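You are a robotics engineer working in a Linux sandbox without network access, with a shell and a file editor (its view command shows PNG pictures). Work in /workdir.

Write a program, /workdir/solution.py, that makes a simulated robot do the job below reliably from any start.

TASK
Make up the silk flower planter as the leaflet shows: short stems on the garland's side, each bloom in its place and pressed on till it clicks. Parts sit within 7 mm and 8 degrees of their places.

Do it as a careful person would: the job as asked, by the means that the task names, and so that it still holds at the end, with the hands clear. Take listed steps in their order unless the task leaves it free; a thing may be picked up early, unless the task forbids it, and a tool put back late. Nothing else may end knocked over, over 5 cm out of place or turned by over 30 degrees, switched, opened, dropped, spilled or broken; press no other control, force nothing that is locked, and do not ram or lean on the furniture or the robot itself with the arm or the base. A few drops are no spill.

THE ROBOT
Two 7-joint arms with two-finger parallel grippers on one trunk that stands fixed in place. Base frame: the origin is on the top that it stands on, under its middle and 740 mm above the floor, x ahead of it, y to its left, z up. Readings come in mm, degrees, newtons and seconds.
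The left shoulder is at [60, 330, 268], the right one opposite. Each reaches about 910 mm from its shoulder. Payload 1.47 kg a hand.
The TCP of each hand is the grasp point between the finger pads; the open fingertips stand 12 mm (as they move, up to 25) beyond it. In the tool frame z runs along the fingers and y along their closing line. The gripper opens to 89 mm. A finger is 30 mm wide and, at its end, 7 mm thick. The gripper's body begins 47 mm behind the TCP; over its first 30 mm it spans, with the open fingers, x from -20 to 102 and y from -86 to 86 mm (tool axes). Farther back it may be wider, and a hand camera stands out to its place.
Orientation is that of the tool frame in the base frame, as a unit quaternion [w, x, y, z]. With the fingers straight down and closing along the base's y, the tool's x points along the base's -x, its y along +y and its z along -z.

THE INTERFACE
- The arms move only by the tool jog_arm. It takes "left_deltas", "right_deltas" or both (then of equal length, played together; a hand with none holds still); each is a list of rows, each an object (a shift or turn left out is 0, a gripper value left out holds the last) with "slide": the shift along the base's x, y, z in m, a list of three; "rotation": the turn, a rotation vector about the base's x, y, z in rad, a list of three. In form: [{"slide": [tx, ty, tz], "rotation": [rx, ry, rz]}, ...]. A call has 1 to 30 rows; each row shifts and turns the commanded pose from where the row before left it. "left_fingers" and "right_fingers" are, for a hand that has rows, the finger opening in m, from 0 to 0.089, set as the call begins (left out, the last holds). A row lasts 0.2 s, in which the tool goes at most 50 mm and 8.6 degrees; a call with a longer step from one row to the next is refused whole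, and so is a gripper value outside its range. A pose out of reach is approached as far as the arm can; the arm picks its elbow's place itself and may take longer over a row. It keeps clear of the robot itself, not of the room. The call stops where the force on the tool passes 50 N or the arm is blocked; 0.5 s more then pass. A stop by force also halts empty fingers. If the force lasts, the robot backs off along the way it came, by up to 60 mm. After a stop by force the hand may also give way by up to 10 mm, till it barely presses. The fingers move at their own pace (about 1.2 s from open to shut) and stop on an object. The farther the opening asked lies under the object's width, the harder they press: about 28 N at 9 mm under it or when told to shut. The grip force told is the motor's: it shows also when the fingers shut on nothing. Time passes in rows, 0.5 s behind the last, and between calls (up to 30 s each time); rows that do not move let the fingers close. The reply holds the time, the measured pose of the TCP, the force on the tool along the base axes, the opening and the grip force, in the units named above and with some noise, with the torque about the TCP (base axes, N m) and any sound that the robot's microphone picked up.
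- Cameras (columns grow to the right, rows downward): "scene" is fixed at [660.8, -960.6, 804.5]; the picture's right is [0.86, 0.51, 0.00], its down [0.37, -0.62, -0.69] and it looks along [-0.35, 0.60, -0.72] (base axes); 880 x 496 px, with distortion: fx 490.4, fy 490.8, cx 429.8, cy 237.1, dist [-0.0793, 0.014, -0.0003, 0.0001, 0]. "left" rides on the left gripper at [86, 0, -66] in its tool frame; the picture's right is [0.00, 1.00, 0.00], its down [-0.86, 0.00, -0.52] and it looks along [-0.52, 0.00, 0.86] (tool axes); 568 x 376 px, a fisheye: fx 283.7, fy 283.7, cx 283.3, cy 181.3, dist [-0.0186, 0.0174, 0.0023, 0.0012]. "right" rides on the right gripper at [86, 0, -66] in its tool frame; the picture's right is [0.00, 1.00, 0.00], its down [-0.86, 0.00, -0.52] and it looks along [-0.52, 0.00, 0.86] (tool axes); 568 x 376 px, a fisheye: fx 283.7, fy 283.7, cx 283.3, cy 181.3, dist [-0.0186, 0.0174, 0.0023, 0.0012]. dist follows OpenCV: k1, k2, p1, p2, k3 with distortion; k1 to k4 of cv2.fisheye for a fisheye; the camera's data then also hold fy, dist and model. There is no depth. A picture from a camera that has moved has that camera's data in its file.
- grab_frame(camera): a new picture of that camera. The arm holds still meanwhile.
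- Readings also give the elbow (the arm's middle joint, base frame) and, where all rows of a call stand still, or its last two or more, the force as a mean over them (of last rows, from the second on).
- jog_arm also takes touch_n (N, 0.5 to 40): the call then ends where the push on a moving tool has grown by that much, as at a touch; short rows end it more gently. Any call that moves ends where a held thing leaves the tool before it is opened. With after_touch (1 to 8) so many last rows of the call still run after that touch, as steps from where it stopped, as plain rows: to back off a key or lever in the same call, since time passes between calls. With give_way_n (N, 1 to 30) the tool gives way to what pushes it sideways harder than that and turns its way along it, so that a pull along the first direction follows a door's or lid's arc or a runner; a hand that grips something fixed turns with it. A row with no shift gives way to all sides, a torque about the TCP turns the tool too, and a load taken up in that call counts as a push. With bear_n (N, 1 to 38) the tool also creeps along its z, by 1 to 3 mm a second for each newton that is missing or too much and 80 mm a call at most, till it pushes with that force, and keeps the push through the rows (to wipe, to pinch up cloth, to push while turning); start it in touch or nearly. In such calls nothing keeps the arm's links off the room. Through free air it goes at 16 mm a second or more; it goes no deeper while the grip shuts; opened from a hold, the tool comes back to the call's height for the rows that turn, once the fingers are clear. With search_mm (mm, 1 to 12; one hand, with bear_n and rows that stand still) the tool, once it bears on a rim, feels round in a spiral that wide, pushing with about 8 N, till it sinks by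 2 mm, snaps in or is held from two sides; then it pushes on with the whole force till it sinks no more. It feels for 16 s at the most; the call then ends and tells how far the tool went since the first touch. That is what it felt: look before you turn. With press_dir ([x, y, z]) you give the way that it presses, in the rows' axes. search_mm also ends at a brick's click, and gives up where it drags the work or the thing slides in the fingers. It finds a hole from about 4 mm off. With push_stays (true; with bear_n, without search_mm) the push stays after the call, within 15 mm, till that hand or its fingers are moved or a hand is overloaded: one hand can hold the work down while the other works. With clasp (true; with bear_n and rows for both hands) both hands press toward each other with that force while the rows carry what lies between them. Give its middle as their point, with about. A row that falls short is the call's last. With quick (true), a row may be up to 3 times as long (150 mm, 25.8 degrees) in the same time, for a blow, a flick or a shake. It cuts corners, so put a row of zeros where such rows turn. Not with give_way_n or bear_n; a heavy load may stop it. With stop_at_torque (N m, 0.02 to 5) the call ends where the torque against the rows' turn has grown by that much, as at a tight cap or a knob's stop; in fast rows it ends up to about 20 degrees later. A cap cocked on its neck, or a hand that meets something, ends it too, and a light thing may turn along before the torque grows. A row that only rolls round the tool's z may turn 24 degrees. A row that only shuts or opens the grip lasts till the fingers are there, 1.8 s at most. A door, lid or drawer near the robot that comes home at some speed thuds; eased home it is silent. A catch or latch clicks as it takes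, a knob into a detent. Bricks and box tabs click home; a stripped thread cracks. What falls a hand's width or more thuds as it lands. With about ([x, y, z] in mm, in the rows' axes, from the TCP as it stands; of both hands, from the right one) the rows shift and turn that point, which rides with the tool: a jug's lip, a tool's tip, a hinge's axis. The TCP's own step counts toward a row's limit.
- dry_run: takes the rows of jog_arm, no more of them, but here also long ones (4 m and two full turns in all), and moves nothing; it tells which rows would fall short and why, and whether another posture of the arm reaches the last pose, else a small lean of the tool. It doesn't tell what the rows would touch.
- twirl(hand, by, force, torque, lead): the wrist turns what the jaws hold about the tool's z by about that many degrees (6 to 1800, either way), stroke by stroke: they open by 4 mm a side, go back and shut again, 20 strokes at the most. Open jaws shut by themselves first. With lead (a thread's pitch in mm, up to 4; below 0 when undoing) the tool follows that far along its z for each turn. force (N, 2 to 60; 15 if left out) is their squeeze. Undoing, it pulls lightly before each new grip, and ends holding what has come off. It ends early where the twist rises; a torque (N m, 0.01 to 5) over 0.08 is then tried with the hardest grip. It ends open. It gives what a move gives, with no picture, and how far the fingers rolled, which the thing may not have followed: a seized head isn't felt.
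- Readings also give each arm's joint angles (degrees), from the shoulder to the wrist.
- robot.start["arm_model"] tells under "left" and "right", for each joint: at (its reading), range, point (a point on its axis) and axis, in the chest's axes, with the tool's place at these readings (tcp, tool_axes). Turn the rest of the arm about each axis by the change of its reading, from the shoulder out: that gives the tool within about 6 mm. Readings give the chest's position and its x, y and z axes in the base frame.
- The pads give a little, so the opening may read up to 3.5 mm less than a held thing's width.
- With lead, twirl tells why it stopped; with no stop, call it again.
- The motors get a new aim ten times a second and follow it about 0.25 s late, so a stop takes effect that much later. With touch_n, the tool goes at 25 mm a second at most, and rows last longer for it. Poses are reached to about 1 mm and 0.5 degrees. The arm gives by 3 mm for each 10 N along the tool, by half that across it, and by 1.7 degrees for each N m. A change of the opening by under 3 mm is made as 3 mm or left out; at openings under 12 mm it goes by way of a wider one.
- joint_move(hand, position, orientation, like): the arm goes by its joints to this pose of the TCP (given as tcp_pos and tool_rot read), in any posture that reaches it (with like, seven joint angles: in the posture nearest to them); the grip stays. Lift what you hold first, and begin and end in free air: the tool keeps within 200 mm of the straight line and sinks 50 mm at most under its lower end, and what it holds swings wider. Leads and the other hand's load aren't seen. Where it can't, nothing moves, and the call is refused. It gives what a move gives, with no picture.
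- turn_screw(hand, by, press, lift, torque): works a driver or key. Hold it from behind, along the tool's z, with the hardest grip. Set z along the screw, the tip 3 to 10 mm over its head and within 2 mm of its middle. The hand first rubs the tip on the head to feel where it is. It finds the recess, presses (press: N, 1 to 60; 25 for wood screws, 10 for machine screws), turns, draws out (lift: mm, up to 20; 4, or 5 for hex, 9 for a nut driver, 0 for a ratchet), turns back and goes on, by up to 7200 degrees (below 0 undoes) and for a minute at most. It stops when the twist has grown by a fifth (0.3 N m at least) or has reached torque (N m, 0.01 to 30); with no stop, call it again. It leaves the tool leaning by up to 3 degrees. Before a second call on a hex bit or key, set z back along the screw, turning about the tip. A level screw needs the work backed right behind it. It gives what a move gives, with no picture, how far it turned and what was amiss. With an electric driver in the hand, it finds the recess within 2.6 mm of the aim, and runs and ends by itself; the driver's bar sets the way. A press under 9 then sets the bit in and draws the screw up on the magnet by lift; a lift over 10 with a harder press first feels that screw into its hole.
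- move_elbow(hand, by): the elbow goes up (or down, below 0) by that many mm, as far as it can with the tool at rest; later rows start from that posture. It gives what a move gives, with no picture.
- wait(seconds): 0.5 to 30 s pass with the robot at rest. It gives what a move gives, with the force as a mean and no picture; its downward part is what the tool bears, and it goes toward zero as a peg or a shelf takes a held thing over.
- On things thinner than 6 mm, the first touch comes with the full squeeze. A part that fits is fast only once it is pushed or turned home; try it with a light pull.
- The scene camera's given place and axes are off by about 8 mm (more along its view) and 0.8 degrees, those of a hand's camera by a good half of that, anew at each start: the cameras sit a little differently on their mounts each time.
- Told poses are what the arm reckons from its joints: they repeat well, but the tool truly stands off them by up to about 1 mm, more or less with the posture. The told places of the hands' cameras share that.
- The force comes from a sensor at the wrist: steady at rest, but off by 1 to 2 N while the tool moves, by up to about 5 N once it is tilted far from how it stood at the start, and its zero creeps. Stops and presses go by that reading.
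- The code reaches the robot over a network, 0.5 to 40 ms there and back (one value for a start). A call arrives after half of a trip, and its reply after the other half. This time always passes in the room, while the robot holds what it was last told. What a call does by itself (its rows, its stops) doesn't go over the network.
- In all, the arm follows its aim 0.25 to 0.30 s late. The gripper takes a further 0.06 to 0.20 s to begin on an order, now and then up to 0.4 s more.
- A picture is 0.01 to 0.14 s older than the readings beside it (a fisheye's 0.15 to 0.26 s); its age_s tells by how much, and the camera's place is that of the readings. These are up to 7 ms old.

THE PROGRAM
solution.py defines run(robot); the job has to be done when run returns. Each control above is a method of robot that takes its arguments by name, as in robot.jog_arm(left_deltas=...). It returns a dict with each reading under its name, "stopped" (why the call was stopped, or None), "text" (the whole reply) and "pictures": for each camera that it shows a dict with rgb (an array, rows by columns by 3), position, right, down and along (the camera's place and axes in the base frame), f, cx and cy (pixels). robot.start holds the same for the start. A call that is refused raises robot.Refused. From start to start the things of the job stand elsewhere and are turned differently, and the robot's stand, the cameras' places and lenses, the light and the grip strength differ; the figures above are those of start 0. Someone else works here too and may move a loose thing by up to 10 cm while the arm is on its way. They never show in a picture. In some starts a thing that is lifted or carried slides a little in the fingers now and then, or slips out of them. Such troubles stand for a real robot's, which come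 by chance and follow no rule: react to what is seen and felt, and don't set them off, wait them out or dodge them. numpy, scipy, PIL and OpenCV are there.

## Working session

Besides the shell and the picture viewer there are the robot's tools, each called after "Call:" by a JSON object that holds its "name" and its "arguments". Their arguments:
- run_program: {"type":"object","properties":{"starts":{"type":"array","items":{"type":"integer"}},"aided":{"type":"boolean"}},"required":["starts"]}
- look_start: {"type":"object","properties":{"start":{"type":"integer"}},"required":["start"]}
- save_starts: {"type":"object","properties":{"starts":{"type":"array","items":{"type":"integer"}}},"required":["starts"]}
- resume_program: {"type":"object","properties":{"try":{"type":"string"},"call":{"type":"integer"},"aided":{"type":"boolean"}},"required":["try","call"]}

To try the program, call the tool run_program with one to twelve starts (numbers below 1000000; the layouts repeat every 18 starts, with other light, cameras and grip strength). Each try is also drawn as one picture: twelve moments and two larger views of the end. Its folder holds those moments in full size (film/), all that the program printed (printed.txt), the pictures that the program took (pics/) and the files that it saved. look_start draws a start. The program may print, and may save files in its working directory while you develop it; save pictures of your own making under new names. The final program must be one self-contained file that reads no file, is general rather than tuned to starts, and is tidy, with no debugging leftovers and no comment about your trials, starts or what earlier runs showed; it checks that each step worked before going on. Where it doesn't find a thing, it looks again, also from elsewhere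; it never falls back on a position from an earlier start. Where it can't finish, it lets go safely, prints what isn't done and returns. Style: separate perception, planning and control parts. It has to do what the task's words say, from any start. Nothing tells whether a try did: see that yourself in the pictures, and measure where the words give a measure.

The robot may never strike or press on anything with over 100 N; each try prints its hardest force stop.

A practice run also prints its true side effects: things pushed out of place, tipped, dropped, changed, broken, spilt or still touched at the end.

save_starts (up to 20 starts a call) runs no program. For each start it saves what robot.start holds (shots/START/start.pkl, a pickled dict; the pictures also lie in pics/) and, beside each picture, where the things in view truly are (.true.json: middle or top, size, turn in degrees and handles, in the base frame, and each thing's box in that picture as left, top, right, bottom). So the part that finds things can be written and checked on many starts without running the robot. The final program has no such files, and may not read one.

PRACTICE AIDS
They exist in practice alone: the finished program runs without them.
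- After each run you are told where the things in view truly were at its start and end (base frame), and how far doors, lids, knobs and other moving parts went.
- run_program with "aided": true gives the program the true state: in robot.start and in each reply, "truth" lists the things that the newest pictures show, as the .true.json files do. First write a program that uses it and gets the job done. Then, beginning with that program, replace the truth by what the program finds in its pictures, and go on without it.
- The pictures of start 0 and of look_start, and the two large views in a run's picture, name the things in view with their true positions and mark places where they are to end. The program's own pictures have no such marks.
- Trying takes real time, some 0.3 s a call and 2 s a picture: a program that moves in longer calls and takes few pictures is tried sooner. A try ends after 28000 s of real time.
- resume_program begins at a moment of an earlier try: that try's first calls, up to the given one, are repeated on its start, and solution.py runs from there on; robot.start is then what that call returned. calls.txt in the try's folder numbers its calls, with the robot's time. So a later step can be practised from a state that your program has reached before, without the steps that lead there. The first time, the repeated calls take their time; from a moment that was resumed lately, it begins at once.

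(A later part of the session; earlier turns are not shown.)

```bash
cd /workdir; cat src/e_find.py src/f_scene.py
```

```text
class Hull:
    """The space over the table that no view shows to be empty, colour by colour, apart from what is known."""
    COARSE, FINE = 9.0, 3.0

    def __init__(self, views, table, crates, known):
        self.views, self.table = views, table
        self.walls = [wall for crate in crates for wall in crate.walls()]
        self.pale = [crate.box for crate in crates if crate.kind in ("planter", "leaflet")]
        self.solids = [solid for crate in crates for solid in crate.solids()] + known
        cells = table.points(self.COARSE, np.arange(self.COARSE / 2, 200, self.COARSE)).reshape(-1, 3)
        self.cells = cells[table.holds(cells, 10)]
        self.classes = shown(views, self.cells, grow=4)

    def _kept(self, points, colours, grow):
        classes = shown(self.views, points, self.walls, grow)
        if colours == WHITE:
            for row, view in zip(classes, self.views):
                eye = view.pose.p
                ground = eye + (points - eye) * (eye[2] / np.maximum(eye[2] - points[:, 2:], 1))
                pale = [np.isfinite(box.crossed(eye, points)) for box in self.pale] + [~self.table.holds(ground, 25)]
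                row[np.any(pale, 0) & (row & WHITE > 0)] = 0
        yes, no = votes(classes, colours)
        return points[(yes >= 2) & (yes >= 4 * no + 1)]

    def points(self, colours):
        yes, no = votes(self.classes, colours, TABLE)
        cells = self.cells[(yes >= 2) & (yes > 2 * no)]
        cells = self._kept(cells[clearance(self.solids, cells, 0.0) > -2], colours, 4)
        within = self.FINE * grid(*[(-1, 0, 1)] * 3).reshape(-1, 3) @ self.table.frame.R.T
        points = (cells[:, None] + within).reshape(-1, 3)
        return self._kept(points[clearance(self.solids, points, 0.0) > 2.5], colours, 0)


def longest_line(points):
    """A point on, and the way of, the longest unbroken straight row of the points, and that row's points."""
    a = points[RANDOM.integers(len(points), size=4000)]
    b = points[RANDOM.integers(len(points), size=4000)]
    pairs = np.flatnonzero((norm(a - b) > 30) & (norm(a - b) < 170))[:700]
    best = (0, None)
    for start, way in zip(a[pairs], unit(b - a)[pairs]):
        along = (points - start) @ way
        close = (norm(points - start - along[:, None] * way) < 3.5) & (np.abs(along) < 190)
        filled = np.bincount(((along[close] + 190) / 5).astype(int), minlength=77)
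        gains = np.cumsum(np.where(filled > 0, 1 + 0.03 * np.minimum(filled, 6), -0.8))
        end = np.argmax(gains - np.minimum.accumulate(gains))
        begin = np.argmin(gains[:end + 1])
        if gains[end] - gains[begin] > best[0]:
            best = gains[end] - gains[begin], close & (along + 190 > 5 * begin + 5) & (along + 190 < 5 * end + 5)
    return points[best[1]] if best[0] > 11 else None


def stems_on_line(middle, line, views, walls, kinds):
    """The stems along a line whose length and leaves suit the pictures best, each with its worth."""
    options = []
    for way in (line, -line):
        spots = middle + np.arange(-230.0, 230.0)[:, None] * way
        yes, no = votes(shown(views, spots, walls, grow=1), GREEN)
        green = np.cumsum(np.where(spots[:, 2] < -3, -3, (yes - 2 * no) / np.maximum(yes + 2 * no, 2)))
        ring = 9 * heading(np.arange(0, 360, 30.0)) @ axes_from(way, (0.36, 0.48, 0.8)).T
        yes, no = votes(shown(views, spots[:, None] + ring, walls), GREEN)
        leafy = np.cumsum(np.minimum((yes > no).mean(1), 0.4))
        for kind in kinds:
            length = STEM_LENGTH[kind]
            feet = np.arange(int(232 - length), 229)
            ends = feet + int(length)
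            floating = np.minimum(spots[feet, 2], spots[ends, 2]) > 42
            worth = (green[ends] - green[feet]) / 124 + (leafy[ends - 42] - leafy[ends - 60]) / 40 - 0.2 * floating
            peaks = np.flatnonzero(worth == ndimage.maximum_filter1d(worth, 13))
            options += [(worth[k], Part(kind, spots[feet[k]], way)) for k in peaks]
    options.sort(key=lambda option: -option[0])
    return [option for option in options[:5] if option[0] > options[0][0] - 0.3]


def best_stem(middle, line, views, walls, kinds=tuple(STEM_LENGTH)):
    """The stem that fits best along a line, the share of its outline that is seen, and its worth.

    A fit that leaves the line gives a better line, along which the ends are sought again."""
    for _ in range(3):
        options = [(*fit(stem, views, walls, reaches=(6, 4, 2)), worth)
                   for worth, stem in stems_on_line(middle, line, views, walls, kinds)]
        stem, share, worth = max(options, key=lambda option: 1.5 * option[1] + option[2])
        if share < 0.15 or norm(np.cross([stem.foot - middle, stem.tip - middle], line)).max() < 2:
            break
        middle, line = stem.middle, stem.axis
    return stem.placed(Pose(max(2.8 - stem.foot[2], 0) * UP)), share, worth


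def stem_at(place, views, walls):
    """The stem in a hole, where it may also stand too high or upside down, and the share of its outline in view."""
    rivals = [place, Part(place.kind, place.tip, -UP)] + [place.placed(Pose(rise * UP)) for rise in (12, 22, 32)]
    return max((fit(stem, views, walls, (2, 2, 2, 1.2, 1.2, 1e-3), Pose(place.at(HOLE_DEPTH)), reaches=(6, 4, 2))
                for stem in rivals), key=lambda found: found[1])


def find_stems(hull):
    """The stems, the surest first."""
    points, found = hull.points(GREEN), []
    for _ in range(18):
        row = longest_line(points) if len(points) > 20 else None
        if row is None:
            break
        line = np.linalg.svd(row - row.mean(0), full_matrices=False)[2][0]
        stem, share, worth = best_stem(row.mean(0), line, hull.views, hull.walls)
        taken = clearance([solid for _, seen in found for solid in seen.solids()], stem.probes(), 0.0)
        if share > 0.3 and share + worth > 1.0 and (taken < 3).mean() < 0.45:
            found.append((share, stem))
            points = points[clearance(stem.solids(), points, 0.0) > 4]
        points = points[cdist(points, row).min(1) > (2 if share > 0.3 else 6)]
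    return [stem for _, stem in sorted(found, key=lambda pair: -pair[0])]


SHIFT_ONLY = (10, 10, 15, 1e-3, 1e-3, 1e-3)
SLIDE_ONLY = (10, 10, 0.3, 1e-3, 1e-3, 1e-3)


def find_blooms(hull, kind):
    """The blooms of one colour."""
    points, blooms = hull.points(COLOURS[kind]), []
    for _ in range(4):
        if len(points) < 250:
            break
        tries = points[RANDOM.integers(len(points), size=200)]
        middle = tries[np.argmax((cdist(tries, points) < 20).sum(1))]
        for _ in range(4):
            middle = points[norm(points - middle) < 26].mean(0)
        bloom, share = fit(Part(kind, middle - BLOOM_WAIST * UP, UP), hull.views, hull.walls, SHIFT_ONLY)
        filled = (norm(points - bloom.middle) < 24).sum() > 350
        if share > 0.4 and filled and all(norm(bloom.middle - seen.middle) > 30 for seen in blooms):
            blooms.append(bloom)
        points = points[norm(points - middle) > 30]
    return blooms


def socket_evidence(middle, axes, views, walls):
    """For each axis that a bloom with this middle may have, how well the views show its socket there."""
    sockets = middle - axes * (BLOOM_WAIST - 4.5)
    probes = sockets[:, None] + 2.5 * grid(*[(-1, 1)] * 3).reshape(-1, 3)
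    evidence = np.zeros(len(axes))
    for view, classes in zip(views, shown(views, probes, walls)):
        sight = unit(probes - view.pose.p)
        beyond = np.maximum(((probes - middle) * sight).sum(-1, keepdims=True), 0)
        bare = norm(probes - beyond * sight - middle) > BLOOM_WIDTH / 2 - 3
        evidence += (np.where(classes & (GREEN | OLIVE) > 0, 1.0, -0.7 * (classes > 0)) * bare).mean(1)
    return evidence


def study_bloom(bloom, views, walls, ground):
    """The bloom with its lean, which its socket and its height give away, and the share of its outline that is seen.

    It most likely rests on the ground, but may also lie on something else."""
    def merit(middle, axes):
        height, leans = min(middle[2] - ground, BLOOM_WAIST), angle_between(axes, UP)
        likely = sum(np.exp(-((leans - lean) / 18) ** 2 - ((height - waist) / 6) ** 2)
                     for lean, waist in BLOOM_RESTS.items())
        raised = np.clip((middle[2] - ground - BLOOM_WAIST) / 4, 0, 1)
        return socket_evidence(middle, axes, views, walls) / len(views) + 0.25 * likely * (1 - 0.5 * raised)

    middle = fit(bloom, views, walls, SHIFT_ONLY, reaches=(16, 12, 8, 5, 3))[0].middle
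    standing, lying = (level(middle) + (ground + BLOOM_RESTS[lean]) * UP for lean in (UPRIGHT, ON_ITS_SIDE))
    standing, _ = fit(Part(bloom.kind, standing - BLOOM_WAIST * UP, UP), views, walls, SLIDE_ONLY, reaches=(12, 8))
    starts = [(standing.middle, UP, SLIDE_ONLY), (middle, UP, SHIFT_ONLY), (middle, -UP, SHIFT_ONLY)]
    for at, leans, doubt in ((middle, range(12, 170, 12), (5, 5, 5, 8, 8, 8)),
                             (lying, [ON_ITS_SIDE], (5, 5, 0.5, 1, 1, 12))):
        slanted = np.array([turn(heading(yaw), lean) @ UP for lean in leans for yaw in range(0, 360, 12)])
        starts.append((at, slanted[np.argmax(merit(at, slanted))], doubt))
    fits = [fit(Part(bloom.kind, at - BLOOM_WAIST * axis, axis), views, walls, doubt, reaches=(5, 3, 2))
            for at, axis, doubt in starts]
    fits = fits[:3] + [(seen, share) for seen, share in fits[3:] if 9 < seen.lean < 165]
    return max(fits, key=lambda found: found[1] + 0.4 * merit(found[0].middle, found[0].axis[None])[0])


def study_holder(holder, views, walls=()):
    """The holder on whichever side it lies, which its outline and its holes tell; and the share of that outline."""
    options = []
    for roll in (0, 90, 180, 270):
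        seen, share = fit(holder.rolled(roll), views, walls, reaches=(6, 4, 2))
        sights = [view.pose.p - seen.middle for view in views]
        facing = sum(norm(sight) < 500 and angle_between(sight, seen.pose.R[:, 2]) < 56 for sight in sights)
        placed, count = fit_holes(seen, views, doubt=(2, 2, 2, 1, 1, 1))
        options.append((share + 0.3 * (count - 1.5 * facing) / (4 * facing + 2) + 0.03 * (roll == 0), placed, share))
    return max(options, key=lambda option: option[0])[1:]


def tumbled_holder(views, table):
    """The holder however it lies, sought along the space that shows its colour; None if it isn't seen."""
    points = kept = Hull(views, table, [], []).points(OLIVE)
    for radius in (150, 80, 55, 45):
        if len(kept) < 4000:
            return None
        middle = np.median(kept, 0)
        line = np.linalg.svd(kept - middle, full_matrices=False)[2][0]
        kept = points[(norm(np.cross(points - middle, line)) < radius) & (norm(points - middle) < 170)]
    centred = Pose(kept.mean(0), axes_from(UP - line * line[2], line))
    rough = Crate("holder", centred * Pose(-SIZES["holder"][2] / 2 * UP))
    fits = [fit(rough.rolled(roll), views, reaches=(18, 11, 6, 3)) for roll in range(0, 180, 20)]
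    holder, share = study_holder(max(fits, key=lambda found: found[1])[0], views)
    return holder if share > 0.25 else None


def find_holder(views, table, floor):
    """The holder, which is expected to stand on a floor of this height. Its holes tell whether it does."""
    holder, count = find_crate("holder", views, table, floor=floor, least=0.6), 0
    if holder:
        holder, count = fit_holes(holder, views, reach=14, doubt=(10, 10, 10, 2, 2, 5))
    if count < 8 or holder.lean > 3 or abs(holder.pose.p[2] - floor) > 4:
        holder = tumbled_holder(views, table) or holder
    if holder is None:
        return None
    for height in (0.0, PLANTER_FLOOR):
        pose = upright(level(holder.pose.p) + height * UP, bearing(holder.pose.R[:, 0]))
        standing = Crate("holder", pose, seated=height > 0)
        if abs(holder.pose.p[2] - height) < 4 and holder.lean < 3:
            if not standing.seated or presence(planter_round(standing), views, [standing.box]) > 0:
                return fit_holes(standing, views)[0]
    return replace(holder, seated=False)


def pushed_along(holder, view):
    """Whether the holder's holes show farther along it than where they should."""
    counts = [len(find_holes(view, holder.placed(Pose(slide * holder.pose.R[:, 0])), 15)[0]) for slide in (0, -28, 28)]
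    return max(counts) >= counts[0] + 2


def planter_round(holder):
    return Crate("planter", upright(level(holder.pose.p), bearing(holder.pose.R[:, 0])))


# How a part may have slid along itself (mm) or turned between the pads (degrees); the first is none.
SLIPS = [(0, 0)] + [(0, twist) for twist in (-8, 8, -16, 16, -24, 24)] + [(slide, 0) for slide in (-6, 6, -12, 12)]


def study_load(load, view):
    """The load as the hand's own picture shows it, in the tool frame; None if it isn't there."""
    believed = load.placed(view.tool)
    if load.kind == "holder":
        seen, count = fit_holes(believed, [view.bare()], reach=15, doubt=(8, 0.5, 3, 0.2, 4, 0.2))
        if seen.pose.gap(believed.pose)[1] < 2.2:
            seen, count = fit_holes(believed, [view.bare()], reach=15, doubt=(8, 0.5, 3, 0.2, 0.2, 0.2))
        return seen.placed(view.tool.inverse()) if count >= 2 else None
    along = (np.array([0, 0, fingertip(7) - 8]) - load.foot) @ load.axis
    pivot, bare = view.tool * Pose(load.at(along), axes_from(load.axis, (0, 1, 0))), [view.bare()]
    doubt = (0.5, 1.0, 3.0, 3.0, 1.5, 1e-3) if load.is_stem else (1.0, 1.5, 1.5, 3.0, 5.0, 1e-3)
    starts = [pivot.nudged([0, 0, slide, twist, 0, 0]) for slide, twist in SLIPS]
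    fits = [fit(believed.placed(start * pivot.inverse()), bare, (), doubt, start, reaches=(10, 6, 3, 2))
            for start in starts]
    seen, share = max(fits, key=lambda found: found[1])
    if share < max(fits[0][1] + 0.14, 0.66):
        seen, share = fits[0]
    return seen.placed(view.tool.inverse()) if share > 0.13 else None
@dataclass
class Scene:
    """What is known of the things on the table. Mounted parts are kept by (hole, kind), in the holder's frame.

    A hole is unchecked from when a stem is brought to it till it has been looked at closely."""
    table: Table
    fixtures: list
    crates: dict = field(default_factory=dict)
    loose: list = field(default_factory=list)
    mounted: dict = field(default_factory=dict)
    unchecked: set = field(default_factory=set)
    views: list = field(default_factory=list)
    garland_known: bool = False

    @property
    def holder(self):
        return self.crates["holder"]

    @property
    def seated(self):
        return "holder" in self.crates and self.holder.seated

    def things(self):
        return [*self.crates.values(), *self.loose, *(self.standing(*key) for key in self.mounted)]

    def room(self, without=()):
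        """The solids that stand on the table, and the wall."""
        things = [thing for thing in self.things() if thing not in without]
        return [self.table.wall()] + [solid for thing in things for solid in thing.solids()]

    def walls(self, without=None):
        return [wall for crate in self.crates.values() if crate is not without for wall in crate.walls()]

    def bloom_boxes(self, half):
        return [Box(Pose(part.middle), [-half] * 3, [half] * 3) for part in self.things() if part.kind in BLOOMS]

    def ground(self, point):
        """The height of the top under a point."""
        boxes = [crate.box for kind, crate in self.crates.items() if kind in ("block", "board", "holder")]
        tops = [box.bounds[1][2] for box in boxes if box.distance(np.array([*point[:2], box.pose.p[2]])) < 0]
        return max(tops, default=0.0)

    def standing(self, hole, kind):
        return self.mounted[hole, kind].placed(self.holder.pose)

    def place(self, hole, kind):
        """Where a part belongs."""
        if kind == "holder":
            return Crate(kind, self.crates["planter"].pose.shifted(PLANTER_FLOOR * UP), seated=True)
        if kind in STEM_LENGTH:
            return Part(kind, self.holder.pose.out(HOLES[hole] - HOLE_DEPTH * UP), UP)
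        return Part(kind, self.standing(hole, stem_for(hole)).tip - (PIN + 1) * UP, UP)

    def open_steps(self):
        """For each of the leaflet's steps that isn't done, the parts still wanted, by hole."""
        steps = [{hole: kind for hole, kind in step.items()
                  if not ((hole, kind) in self.mounted or kind == "holder" and self.seated)}
                 for step in STEPS]
        return [step for step in steps if step]

    def wanted(self):
        return Counter(kind for step in self.open_steps() for kind in step.values() if kind != "holder")

    def unseen(self, held=()):
        """The kinds of things that should be on the table, unless they are held, and have not been found."""
        wanted = Counter(["holder", "planter", "leaflet", "block", "board"]) + self.wanted()
        return list((wanted - Counter(thing.kind for thing in [*self.crates.values(), *self.loose, *held])).elements())

    def add(self, thing):
        if isinstance(thing, Crate):
            self.crates[thing.kind] = thing
        else:
            self.loose.append(thing)

    def remove(self, thing):
        if isinstance(thing, Crate):
            del self.crates[thing.kind]
        else:
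            self.loose.remove(thing)

    def mount(self, hole, part):
        self.mounted[hole, part.kind] = part.placed(self.holder.pose.inverse())

    def take_stock(self, views):
        """Find everything afresh in pictures of the whole table."""
        self.views = views
        self._find_crates(views)
        for hole in self.unchecked:
            self.mount(hole, self.place(hole, stem_for(hole)))
        for hole, kind in list(self.mounted):
            part = self.standing(hole, kind)
            if (presence(part, views, self.walls()) < -0.2
                    or hole in self.unchecked and stem_at(part, views, self.walls())[1] < 0.25):
                del self.mounted[hole, kind]
        standing = [solid for key in self.mounted for solid in self.standing(*key).solids()]
        hull = Hull(views, self.table, self.crates.values(), self.fixtures + standing)
        self.loose = []
        for part in find_stems(hull) + [bloom for kind in BLOOMS for bloom in find_blooms(hull, kind)]:
            ground = self.ground(part.middle)
            if not part.is_stem and part.middle[2] - ground < BLOOM_WAIST - 4:
                part, _ = study_bloom(part, views, self.walls(), ground)
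            if sum(part.kind == known.kind for known in self.loose) < self.wanted()[part.kind]:
                self.loose.append(part)

    def _find_crates(self, views):
        """A crate that is too much hidden to be found is kept where it was, as long as its colour shows there."""
        former = self.crates
        if self.garland_known:
            self._follow_planter(views)
        else:
            holder = find_holder(views, self.table, PLANTER_FLOOR if self.seated else 0.0)
            self.crates = {"holder": holder} if holder else {}
        for kind in ("leaflet", "planter", "block", "board"):
            walls = [known.box for known in self.crates.values()]
            if kind == "planter" and self.seated:
                crate = planter_round(self.holder)
            else:
                crate = find_crate(kind, views, self.table, walls)
            if kind in former and (crate is None or norm(crate.middle - former[kind].middle) > 150):
                crate = former[kind] if presence(former[kind], views, walls) > 0 else crate
            if crate:
                self.crates[kind] = fit_rim(crate, views) if kind == "planter" else crate

    def _follow_planter(self, views):
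        """Keep the seated holder where it is known to be, unless the views show it elsewhere."""
        holder, count = fit_holes(self.holder, views)
        if count < 8:
            holder = find_crate("holder", views, self.table, floor=PLANTER_FLOOR, least=0.6) or self.holder
            holder = self.holder.placed(self.holder.motion_to(fit_holes(holder, views, reach=14)[0]))
        distance, angle = holder.pose.gap(self.holder.pose)
        self.crates = {"holder": holder if distance > 6 or angle > 3 else self.holder}

    def confirm(self, views, near, reach=260.0):
        """Make sure that the things near a point are still where they were seen."""
        for thing in self.things():
            if norm(thing.middle - near) < reach and thing.kind != "leaflet":
                if presence(thing, views, self.walls(thing)) < (0 if isinstance(thing, Crate) else -0.3):
                    raise Trouble(f"{name(thing)} is no longer where it was seen")

    def restudy(self, thing, views):
        """Place a loose thing anew by close pictures."""
        walls = self.walls(thing)
        if thing.kind == "holder" and thing.lean < 3:
            seen, count = fit_holes(thing, views, reach=12, doubt=(10, 10, 3, 1, 1, 5))
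            sure = count >= 3
        elif thing.kind == "holder":
            seen, share = study_holder(thing, views, walls)
            sure = share > 0.25
        elif thing.is_stem:
            seen, share, _ = best_stem(thing.middle, thing.axis, views, walls, [thing.kind])
            sure = share > 0.3
        else:
            seen, share = study_bloom(thing, views, walls, self.ground(thing.middle))
            sure = share > 0.3
        if not sure:
            raise Trouble(f"{name(thing)} is not made out from close by")
        self.remove(thing)
        self.add(seen)
        return seen

    def restudy_holder(self, views):
        """Place the seated holder anew by its empty holes."""
        holder, count = fit_holes(self.holder, views, reach=9, doubt=(3, 3, 1, 0.05, 0.05, 1))
        if not count:
            raise Trouble("the holder's holes are not where they were seen")
        self.crates["holder"] = holder

    def restudy_stem(self, hole, views):
        """Place a mounted stem anew; it may lean a little in its hole."""
        stem = self.standing(hole, stem_for(hole))
        walls, pivot = self.walls() + self.bloom_boxes(17), Pose(stem.at(HOLE_DEPTH))
        stem, share = fit(stem, views, walls, (2, 2, 1.5, 1, 1, 1e-3), pivot, reaches=(6, 3, 2))
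        if share < 0.25:
            raise Trouble(f"the stem in hole {hole} is not where it was seen")
        self.mount(hole, stem)

    def check_hole(self, hole, views):
        """Count the stem in a hole as mounted if close pictures show it at the bottom, and else as loose."""
        place = self.place(hole, stem_for(hole))
        stem, share = stem_at(place, views, self.walls())
        self.unchecked.remove(hole)
        del self.mounted[hole, place.kind]
        if share < 0.35:
            raise Trouble(f"no stem is seen standing in hole {hole}")
        if abs(stem.tip[2] - place.tip[2]) < 5:
            self.mount(hole, stem)
        else:
            self.add(stem)

    def turn_to_garland(self, views):
        """Set the holder's -y on the garland's side, if the views tell which that is."""
        planter = Crate("planter", self.holder.placed(self.holder.motion_to(self.crates["planter"])).pose)
        side = garland_side(planter, views, self.walls(self.crates["planter"]) + self.bloom_boxes(24))
        self.garland_known = abs(side) >= 1
        if side >= 1:
            self.crates["holder"] = replace(self.holder, pose=self.holder.frames()[1])


def stem_for(hole):
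    return "long" if hole % 2 else "short"


def name(thing):
    return f"the {thing.kind}" + (" stem" if thing.kind in STEM_LENGTH else " bloom" if thing.kind in BLOOMS else "")
```

```bash
cd /workdir; cat src/k_kin.py src/l_body.py src/m_world.py src/n_route.py src/o_look.py
```

```text
# ======================================================================================
# Planning
# ======================================================================================

class Kinematics:
    """One arm's joints. All methods work on many postures at once (rows of seven degrees)."""

    def __init__(self, model, chest):
        self.low, self.high = np.array(model["range"], float).T
        frame = Pose(chest)
        self.points, self.axes = [], []
        for point, axis, at in zip(model["point"], model["axis"], model["at"]):
            self.points.append(frame.out(point))
            self.axes.append(frame.R @ unit(axis))
            frame = frame * Pose().turned(turn(axis, -at), np.array(point))
        self.points, self.axes = np.array(self.points), np.array(self.axes)
        tool_axes = Rotation.from_matrix(np.array(model["tool_axes"]).T).as_matrix()
        self.tool = frame * Pose(model["tcp"], tool_axes)
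        self.shoulder = self.points[0]
        self._cross = np.array([np.cross(np.eye(3), a) for a in self.axes])

    def links(self, q):
        """Turn and shift of the foot and the seven links from the posture with all joints at 0."""
        q = np.radians(np.atleast_2d(q))
        R = np.empty((len(q), 8, 3, 3))
        t = np.zeros((len(q), 8, 3))
        R[:, 0] = np.eye(3)
        sin, versine = np.sin(q)[..., None, None], 1 - np.cos(q)[..., None, None]
        joint = np.eye(3) + sin * self._cross + versine * (self._cross @ self._cross)
        for i in range(7):
            R[:, i + 1] = R[:, i] @ joint[:, i]
            t[:, i + 1] = t[:, i] + (R[:, i] - R[:, i + 1]) @ self.points[i]
        return R, t

    def tool_poses(self, R, t):
        return t[:, 7] + R[:, 7] @ self.tool.p, R[:, 7] @ self.tool.R

    def pose(self, q):
        p, R = self.tool_poses(*self.links(q))
        return Pose(p[0], R[0])

    def room(self, q):
        """Degrees to the nearest end of a joint's range."""
        return np.minimum(q - self.low, self.high - q).min(-1)

    def solve(self, p, R, seeds, steps=30, centring=0.0):
        """Postures near the seeds that put the tool at places p with axes R, and which of them do."""
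        q = np.array(seeds, float)
        lever = 250.0
        middle, half = (self.low + self.high) / 2, (self.high - self.low) / 2
        for step in range(steps + 1):
            link_R, link_t = self.links(q)
            tool_p, tool_R = self.tool_poses(link_R, link_t)
            spin = Rotation.from_matrix(R @ tool_R.transpose(0, 2, 1)).as_rotvec()
            error = np.concatenate([(p - tool_p) / lever, spin], 1)
            size = norm(error)
            if step == steps or (not centring and size.max() < 2e-4):
                break
            axes = np.einsum("nkij,kj->nki", link_R[:, :7], self.axes)
            points = np.einsum("nkij,kj->nki", link_R[:, :7], self.points) + link_t[:, :7]
            Jt = np.concatenate([np.cross(axes, tool_p[:, None] - points) / lever, axes], 2)
            J = Jt.transpose(0, 2, 1)
            pull = -centring * ((q - middle) / half) ** 3 * (step < steps - 6)
            damping = (1e-5 + 0.05 * np.minimum(size, 1) ** 2)[:, None, None] * np.eye(6)
            wanted = error[..., None] - J @ pull[..., None]
            move = (Jt @ np.linalg.solve(J @ Jt + damping, wanted))[..., 0] + pull
            move *= np.minimum(1, 0.6 / np.maximum(np.abs(move).max(1, keepdims=True), 1e-9))
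            q = np.clip(q + np.degrees(move), self.low, self.high)
        return q, size < 2e-3


def mirrored(spheres, signs):
    return np.vstack([spheres, spheres * [*signs, 1]])


# The right arm's foot and first six links, from the shoulder, with all joints at 0. The left is its mirror image.
LINK_SPHERES = [
    beads((0, 0, -250, 52), (0, 0, -130, 50)),
    beads((0, 0, -90, 50), (0, 0, 0, 52)),
    beads((0, 82, 0, 54), (0, 78, 85, 48), (0, 0, 110, 50), (0, 0, 170, 47)),
    beads((0, 0, 205, 47), (52, 0, 293, 52)),
    beads((52, -82, 293, 52), (-20, -75, 355, 46), (-25, 0, 385, 46), (-25, 0, 440, 44)),
    beads((-25, 0, 470, 43), (-25, -50, 530, 38), (-25, -58, 635, 42)),
    beads((-25, 12, 635, 44), (-101, 0, 630, 44), (-101, 0, 700, 41)),
]
BACK_OF_HAND = np.vstack([
    beads((0, 0, -175, 40), (0, 0, -150, 39)),
    mirrored(beads((0, 16, -125, 37), (2, 22, -95, 31), (4, 28, -70, 26)), (1, -1, 1)),
    beads((4, -40, -59, 13), (4, 40, -59, 13), spacing=1.6),
    mirrored(beads((-10, -40, -56, 11), (-10, 40, -56, 11), spacing=1.3) - [4, 0, 0, 0], (-1, 1, 1)) + [4, 0, 0, 0],
    mirrored(beads((-45, 7, -110, 17), (-45, 7, -92, 17), spacing=1.2), (1, -1, 1)),
    beads((42, 0, -118, 9), (76, 0, -94, 9), spacing=1.6),
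    [(91, 0, -81, 20), (0, -44, -166, 12), (0, 44, -166, 12)],
])
FINGER_HALF_WIDTH = 15.5


def fingertip(opening):
    """How far the fingertips stand beyond the TCP."""
    return np.sqrt(55.0 ** 2 - (opening / 2 - 9) ** 2) - 30


def hand_spheres(opening):
    """The gripper at this opening as spheres in the tool frame."""
    y, tip = opening / 2, fingertip(opening)
    pad = [(x, y + 3.3, tip - z, 3.5) for x in np.linspace(-12.3, 12.3, 5) for z in np.linspace(3.3, 36, 6)]
    crank = np.interp(opening, (0, 44, 89), (44, 62, 78)), np.interp(opening, (0, 8, 44, 89), (-43, -45, -51, -70))
    finger = np.vstack([
        pad,
        [(x, y + thick, tip - 0.3, 0.3)
         for x in (0.3 - FINGER_HALF_WIDTH, FINGER_HALF_WIDTH - 0.3) for thick in (0.3, 6.2)],
        beads((0, y + 6, tip - 15, 8), (0, y + 6, tip - 36, 8), spacing=1.3),
        mirrored(beads((7, y + 11, tip - 45, 8), (7, 20, -75, 8), spacing=2.0)[:3], (-1, 1, 1)),
        beads((0, y + 19, tip - 53, 8), (0, *crank, 8), (0, 46, crank[1] - 14, 8), spacing=9),
        [(0, (y + 19 + crank[0]) / 2, (tip - 53 + crank[1]) / 2, 8)],
    ])
    return np.vstack([BACK_OF_HAND, mirrored(finger, (1, -1, 1))])


class Unexplored:
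    """All that might stand on the table before it has been looked at. Nothing tall stands at the arms' feet."""

    def __init__(self, table, feet):
        self.column = Box(table.frame, (*table.low - 40, -2000), (*table.high + 40, 2000))
        self.feet = level(feet)
        self.bounds = np.array([-2000, -2000, 0]), np.array([2000, 2000, 275])

    def distance(self, points):
        top = np.interp(cdist(level(points), self.feet).min(1), (170, 260), (150, 275))
        return np.maximum(points[:, 2] - top, self.column.distance(points))


TABLE_TOP = Box(Pose(), (-2000, -2000, -300), (2000, 2000, 0))
CAMERA_POLE = [Turned((-12, 0, 0), UP, [(0, 52), (105, 52), (150, 30), (640, 30), (650, 100), (950, 100)]),
               Box(Pose(), (-115, -28, 85), (48, 28, 115))]
POLE_SPHERES = np.vstack([beads((-12, 0, 10, 62), (-12, 0, 100, 58)), beads((-12, 0, 140, 36), (-12, 0, 650, 36)),
                          beads((-100, 0, 100, 32), (25, 0, 100, 32))])
# No arm reaches round the back of the pole.
DIVIDE = Box(Pose(), (-1000, -1, 0), (-12, 1, 1300))
# Where the controller lets no gripper go: round the arms' feet and the foot of the camera's pole.
KEEP_OUT = [Balls(np.vstack([beads((77, y, 53, 73), (77, y, 74, 73)),
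                             beads((55, y, 56, 73), (55, y, 200, 73), spacing=0.4)]))
            for y in (-330, 330)] + [Balls(np.array([(-12, 0, 35, 68)]))]
GRIPPER_RIM = np.flatnonzero(np.abs(hand_spheres(0)[:, 3] - 4) > 3)


def carried(spheres, R, t):
    """Centres of these spheres for each of many turns and shifts."""
    return spheres[:, :3] @ R.transpose(0, 2, 1) + t[:, None]


class Arm(Kinematics):
    """An arm's joints together with its shape. It doesn't lean far back, nor straighten its elbow or wrist."""
    LEAST = (-180, -72, -180, 33, -180, 6, -180)

    def __init__(self, hand, model, chest):
        super().__init__(model, chest)
        side = 1 if hand == "right" else -1
        self.hand, self.low = hand, np.maximum(self.low, self.LEAST)
        self.shape = [spheres * [1, side, 1, 1] + [*self.shoulder, 0] for spheres in LINK_SPHERES]
        self.link_of = np.concatenate([[k] * len(spheres) for k, spheres in enumerate(self.shape)])
        self.link_radii = np.concatenate([spheres[:, 3] for spheres in self.shape])
        self.flange = np.array([[*(level(self.shoulder) + 45 * heading(yaw)), 28] for yaw in range(0, 360, 30)])

    def link_centres(self, R, t):
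        return np.concatenate([carried(spheres, R[:, k], t[:, k]) for k, spheres in enumerate(self.shape)], 1)

    def solids(self, q, tool_spheres, berth=0.0):
        """The arm at rest as an obstacle, from its foot out; beyond the shoulder it is thicker by the berth."""
        centres = self.link_centres(*self.links(q))[0]
        links = np.column_stack([centres, self.link_radii + berth * np.minimum(self.link_of / 2, 1)])
        tool = placed_spheres(tool_spheres, self.pose(q)) + [0, 0, 0, berth]
        return [Balls(links[self.link_of < 2]), Balls(links[(self.link_of >= 2) & (self.link_of < 5)]),
                Balls(links[self.link_of >= 5]), Balls(tool)]


class Space:
    """Where one arm may go, with its gripper and load as given, among the solids of the room and of the other arm."""
    LINK_GAP, ROBOT_GAP, SELF_GAP, JOINT_GAP = 22.0, 22.0, 6.0, 7.0

    def __init__(self, arm, tool_spheres, room, other_arm):
        self.arm, self.tool_spheres, self.room, self.other_arm = arm, tool_spheres, room, other_arm
        self.robot = [*CAMERA_POLE, DIVIDE, *other_arm]

    def among(self, room):
        return Space(self.arm, self.tool_spheres, room, self.other_arm)

    def opened(self, opening):
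        return Space(self.arm, hand_spheres(opening), self.room, self.other_arm)

    def tool_gap(self, p, R):
        """The gap between the room and the gripper with its load, for many poses."""
        return clearance(self.room, carried(self.tool_spheres, R, p), self.tool_spheres[:, 3]).min(1)

    def arm_slack(self, q):
        """What is left of the safety gaps that concern the links and the robot itself."""
        arm = self.arm
        R, t = arm.links(q)
        p, tool_R = arm.tool_poses(R, t)
        links, radii = arm.link_centres(R, t), arm.link_radii
        moving = arm.link_of >= 2
        coarse = self.tool_spheres[(self.tool_spheres[:, 3] > 7.5) | (np.arange(len(self.tool_spheres)) % 4 == 0)]
        tool, rim = carried(coarse, tool_R, p), self.tool_spheres[GRIPPER_RIM]
        slack = [clearance(self.room, links[:, moving], radii[moving]).min(1) - self.LINK_GAP,
                 clearance(self.robot, links[:, moving], radii[moving]).min(1) - self.ROBOT_GAP,
                 clearance(self.robot, tool, coarse[:, 3]).min(1) - self.ROBOT_GAP + 10,
                 clearance(KEEP_OUT, carried(rim, tool_R, p), rim[:, 3]).min(1) - 4,
                 3 * (arm.room(q) - self.JOINT_GAP)]
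        for near, far, far_radii, gap in (
                (arm.link_of <= 3, tool, coarse[:, 3], self.ROBOT_GAP),
                (arm.link_of == 4, tool, coarse[:, 3], self.SELF_GAP),
                (arm.link_of == 5, tool[:, coarse[:, 2] > -140], coarse[coarse[:, 2] > -140, 3], self.SELF_GAP),
                (arm.link_of <= 2, links[:, arm.link_of >= 5], radii[arm.link_of >= 5], self.SELF_GAP + 8),
                (arm.link_of <= 1, links[:, arm.link_of == 4], radii[arm.link_of == 4], self.SELF_GAP + 8)):
            a = links[:, near]
            square = (a * a).sum(-1)[:, :, None] + (far * far).sum(-1)[:, None] - 2 * a @ far.transpose(0, 2, 1)
            slack.append((np.sqrt(np.maximum(square, 0)) - radii[near, None] - far_radii).min((1, 2)) - gap)
        return np.min(slack, 0)

    def slack(self, q, gap):
        """Above 0 where the postures are free, with this gap round the gripper."""
        q = np.atleast_2d(q)
        return np.minimum(self.arm_slack(q), self.tool_gap(*self.arm.tool_poses(*self.arm.links(q))) - gap)


JOINT_WEIGHT = np.array([1.0, 1.0, 0.8, 0.8, 0.55, 0.55, 0.3])
TRAVEL_GAP = 22.0


def effort(a, b):
    return norm((a - b) * JOINT_WEIGHT)


def strain(q):
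    """How far postures are from an easy one: elbow up, joints well inside their ranges and out of line."""
    q = np.atleast_2d(q)
    return (0.5 * np.abs(q[:, 2]) + 0.25 * np.abs(q[:, 4]) + np.maximum(np.abs(q[:, 1]) - 65, 0)
            + 1.5 * np.maximum(np.abs(q[:, [0, 2, 4, 6]]) - 145, 0).sum(1)
            + 2.0 * np.maximum(55 - q[:, 3], 0) + 1.5 * np.maximum(np.abs(q[:, 5] - 90) - 60, 0))


def seed_postures(arm, p, count):
    """Rough postures from which to solve for each of the places p; count for each."""
    p = np.repeat(p, count, 0)
    way = np.degrees(np.arctan2(*(p - arm.shoulder)[:, [1, 0]].T)) * arm.axes[0][2]
    seeds = RANDOM.normal([0, 0, 0, 110, 0, 70, 0], [30, 25, 35, 20, 60, 45, 100], (len(p), 7))
    seeds[:, 0] += way
    return np.clip(seeds, arm.low + 10, arm.high - 10)


def postures(space, poses, count=10, near=None):
    """Free postures for the poses, as (index of the pose, joints, slack)."""
    p, R = np.array([pose.p for pose in poses]), np.array([pose.R for pose in poses])
    seeds = seed_postures(space.arm, p, count)
    if near is not None:
        seeds[::count] = near
    index = np.repeat(np.arange(len(poses)), count)
    q, solved = space.arm.solve(p[index], R[index], seeds, steps=24, centring=0.25)
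    index, q = index[solved], q[solved]
    slack = space.arm_slack(q) if len(q) else np.zeros(0)
    return index[slack > 0], q[slack > 0], slack[slack > 0]


def follow(space, q, poses):
    """The postures that straight moves through the poses lead to from q, or None where they are not free."""
    here, path = space.arm.pose(q), [q]
    for pose in poses:
        distance, angle = here.gap(pose)
        for share in np.linspace(0, 1, int(max(distance / 30, angle / 10)) + 2)[1:]:
            step = here.toward(pose, share)
            q, solved = space.arm.solve(step.p, step.R, path[-1][None], steps=8)
            if not solved[0] or np.abs(q[0] - path[-1]).max() > 28:
                return None
            path.append(q[0])
        here = pose
    path = np.array(path)
    return path if space.arm_slack(path).min() > min(-4, space.arm_slack(path[:1])[0] - 2) else None


def route(space, start, goal):
    """Postures to pass, each in a straight line of the joints, from start to goal; None if none is found."""
    ends = np.array([start, goal])
    lack = np.maximum(1.0 - space.slack(ends, TRAVEL_GAP), 0)
    if lack[1] > TRAVEL_GAP + 6:
        return None

    def free(a, b):
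        """The share of the way from a to b that is free. Near the ends, the gaps may be as small as there."""
        q = np.linspace(a, b, int(effort(a, b) / 1.2) + 2)
        pardon = np.max([lack[k] * np.clip(1.15 - effort(q, ends[k]) / 25, 0, 1) for k in (0, 1)], 0)
        for first in range(0, len(q), 24):
            hits = np.flatnonzero(space.slack(q[first:first + 24], TRAVEL_GAP) + pardon[first:first + 24] < 0)
            if len(hits):
                return max(first + hits[0] - 2, 0) / (len(q) - 1)
        return 1.0

    if free(start, goal) == 1:
        return [goal]
    trees = [[(start, None)], [(goal, None)]]
    for tree in trees:
        pose = space.arm.pose(tree[0][0])
        for rise in (60, 130, 220):
            q, solved = space.arm.solve(pose.p + rise * UP, pose.R, tree[-1][0][None])
            if solved[0] and free(tree[-1][0], q[0]) == 1:
                tree.append((q[0], tree[-1]))

    def grow(tree, target):
        parent = min(tree, key=lambda node: effort(node[0], target))
        share = free(parent[0], target)
        if share == 1 or share * effort(parent[0], target) > 4:
            tree.append((parent[0] + share * (target - parent[0]), parent))
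            return tree[-1], share == 1
        return None, False

    def trail(node):
        return [] if node is None else trail(node[1]) + [node[0]]

    for attempt in range(400):
        side = attempt % 2
        if attempt < 2:
            node = trees[side][-1]
        else:
            blend = start + RANDOM.random() * (goal - start)
            spread = min(20 + attempt / 3, 70) / JOINT_WEIGHT ** 0.7
            node, _ = grow(trees[side], np.clip(RANDOM.normal(blend, spread), space.arm.low, space.arm.high))
        if node is None:
            continue
        other, joined = grow(trees[1 - side], node[0])
        if joined:
            a, b = (node, other) if side == 0 else (other, node)
            return shortened(trail(a) + trail(b)[::-1][1:], free)[1:]
    return None


def shortened(path, free):
    for _ in range(2):
        kept = [path[0]]
        at = 0
        while at < len(path) - 1:
            at = next((k for k in range(len(path) - 1, at + 1, -1) if free(path[at], path[k]) == 1), at + 1)
            kept.append(path[at])
        for k in range(1, len(kept) - 1):
            for share in (0.6, 0.3):
                nearer = kept[k] + share * ((kept[k - 1] + kept[k + 1]) / 2 - kept[k])
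                if free(kept[k - 1], nearer) == 1 and free(nearer, kept[k + 1]) == 1:
                    kept[k] = nearer
                    break
        path = kept
    return path


HAND_EYE = Pose((86, 0, -66), axes_from((-0.517, 0, 0.856), (0, 1, 0)))


def looking(target, distance, slant, yaw, aim=(0.0, 0.0)):
    """The tool pose whose camera looks at the target toward this yaw, slanted from straight down.

    The target then shows so many degrees to the right of the picture's middle, and so many away from the fingers."""
    along = heading(yaw) * np.sin(np.radians(slant)) - UP * np.cos(np.radians(slant))
    sight = Pose(target - distance * along, axes_from(along, heading(yaw + 90)))
    return sight * Pose(R=turn((1, 0, 0), aim[1]) @ turn((0, 1, 0), aim[0])).inverse() * HAND_EYE.inverse()


def viewpoints(target, distance, slant, yaw, side, taken, room, line):
    """Tool poses for a close picture from one side (-1, 0 or 1) of a yaw, and what each costs.

    They keep away from lines of sight through bulky things in the room, and from the views already taken:
    round the line, if the target runs along one."""
    poses, costs, across = [], [], np.eye(3) - np.outer(line, line)
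    swings = (0, -15, 15, -35, 35, -60, 60, -100, 100, 180)
    for swing, steeper, farther in itertools.product(swings, (0, 14, -12, 30), (0, 45, 100)):
        pose = looking(target, distance + farther, slant - steeper, yaw + 32 * side + swing, (-12 * side, 9))
        eye = (pose * HAND_EYE).p
        apart = min((angle_between(*([eye, view.pose.p] - target) @ across) for view in taken), default=90)
        if slant - steeper >= 0 and apart > 14:
            poses.append(pose)
            costs.append(0.7 * abs(swing) + abs(steeper) + 0.35 * farther + 4 * max(28 - apart, 0))
    ways = unit([(pose * HAND_EYE).p - target for pose in poses])
    sights = target + ways[:, None] * np.arange(38, distance, 12)[:, None]
    bulky = [solid for solid in room
             if not isinstance(solid, Turned) or solid.outline[:, 1].max() > 10 and not isinstance(solid, Foliage)]
    return poses, costs + 7 * np.clip(12 - clearance(bulky, sights, 0.0).min(1), 0, 12)


def best_posture(space, here, poses, costs):
    """The easiest free posture for one of the poses, as (index, joints); None if there is none."""
    gaps = space.tool_gap(np.array([pose.p for pose in poses]), np.array([pose.R for pose in poses]))
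    free = [k for k in np.argsort(costs, kind="stable") if gaps[k] > TRAVEL_GAP]
    for first in range(0, len(free), 24):
        batch = np.array(free[first:first + 24])
        index, q, slack = postures(space, [poses[k] for k in batch], max(8, 96 // len(batch)), here)
        if len(q):
            best = np.argmin(costs[batch[index]] + strain(q) + 0.3 * effort(q, here) - np.minimum(slack, 15))
            return batch[index[best]], q[best]
    return None


def parking(space, here, work):
    """A posture close by in which the arm is drawn back from the work, a solid."""
    roll = np.clip(here[6], -150, 150)
    q = RANDOM.uniform([here[0] - 130, -50, 0, 50, 0, 25, roll], [here[0] + 130, 10, 0, 130, 0, 100, roll], (400, 7))
    q = q[space.slack(q, TRAVEL_GAP) > 15]
    R, t = space.arm.links(q)
    p, tool_R = space.arm.tool_poses(R, t)
    centres = np.concatenate([space.arm.link_centres(R, t), carried(space.tool_spheres[::12], tool_R, p)], 1)
    intrusion = np.maximum(150 - work.distance(centres), 0).mean(1)
    ranked = q[np.argsort(intrusion + 0.15 * effort(q, here) + 0.3 * strain(q))]
    if not len(ranked):
        raise Trouble(f"the {space.arm.hand} arm finds no place to wait")
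    direct = (goal for goal in ranked[:60] if space.slack(np.linspace(here, goal, 40)[8:], TRAVEL_GAP).min() > 0)
    return next(direct, ranked[0])


def spots_to_survey(view, table, shoulders):
    """The spots within the arms' reach at which the fixed camera does not show bare table."""
    spots = table.points(35.0).reshape(-1, 3)
    reach = cdist(spots, level(shoulders)).min(1)
    spots = spots[(reach < 800) & (reach > 70) & (spots[:, 0] > -40) & (table.wall().distance(spots) > 70)]
    bare = cv2.erode((view.classes == TABLE).astype(np.uint8), np.ones((21, 21)))
    return spots[view.read(bare, view.pixels(spots)) == 0]


class Coverage:
    """Which spots have been seen steeply from how many places, and where a camera would add most."""

    def __init__(self, spots, height):
        self.spots, self.eyes, self.counts, self.wanted = spots, [], np.zeros(len(spots)), 4
        eyes = np.unique(np.round(level(spots) / 130), axis=0) * 130 + height * UP
        self.poses = [looking(eye, 0, 18, yaw) for eye in eyes for yaw in range(0, 360, 45)]

    def _seen(self, view, eye):
        return view.read(~view.hidden, view.pixels(self.spots, eye)) & (angle_between(eye.p - self.spots, UP) < 50)

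    def add(self, view):
        self.counts += self._seen(view, view.pose)
        self.eyes.append(view.pose.p)

    def viewpoints(self, sample):
        """The tool poses for pictures worth taking, and their costs; the sample is any picture of that hand."""
        lack = np.maximum(self.wanted - self.counts, 0)
        eyes = [pose * HAND_EYE for pose in self.poses]
        gains = np.array([(cdist([eye.p], self.eyes).min() > 120) * lack[self._seen(sample, eye)].sum()
                          for eye in eyes])
        useful = np.flatnonzero(gains > 18)
        return [self.poses[k] for k in useful], -200 * gains[useful] / max(gains.max(), 1)
```

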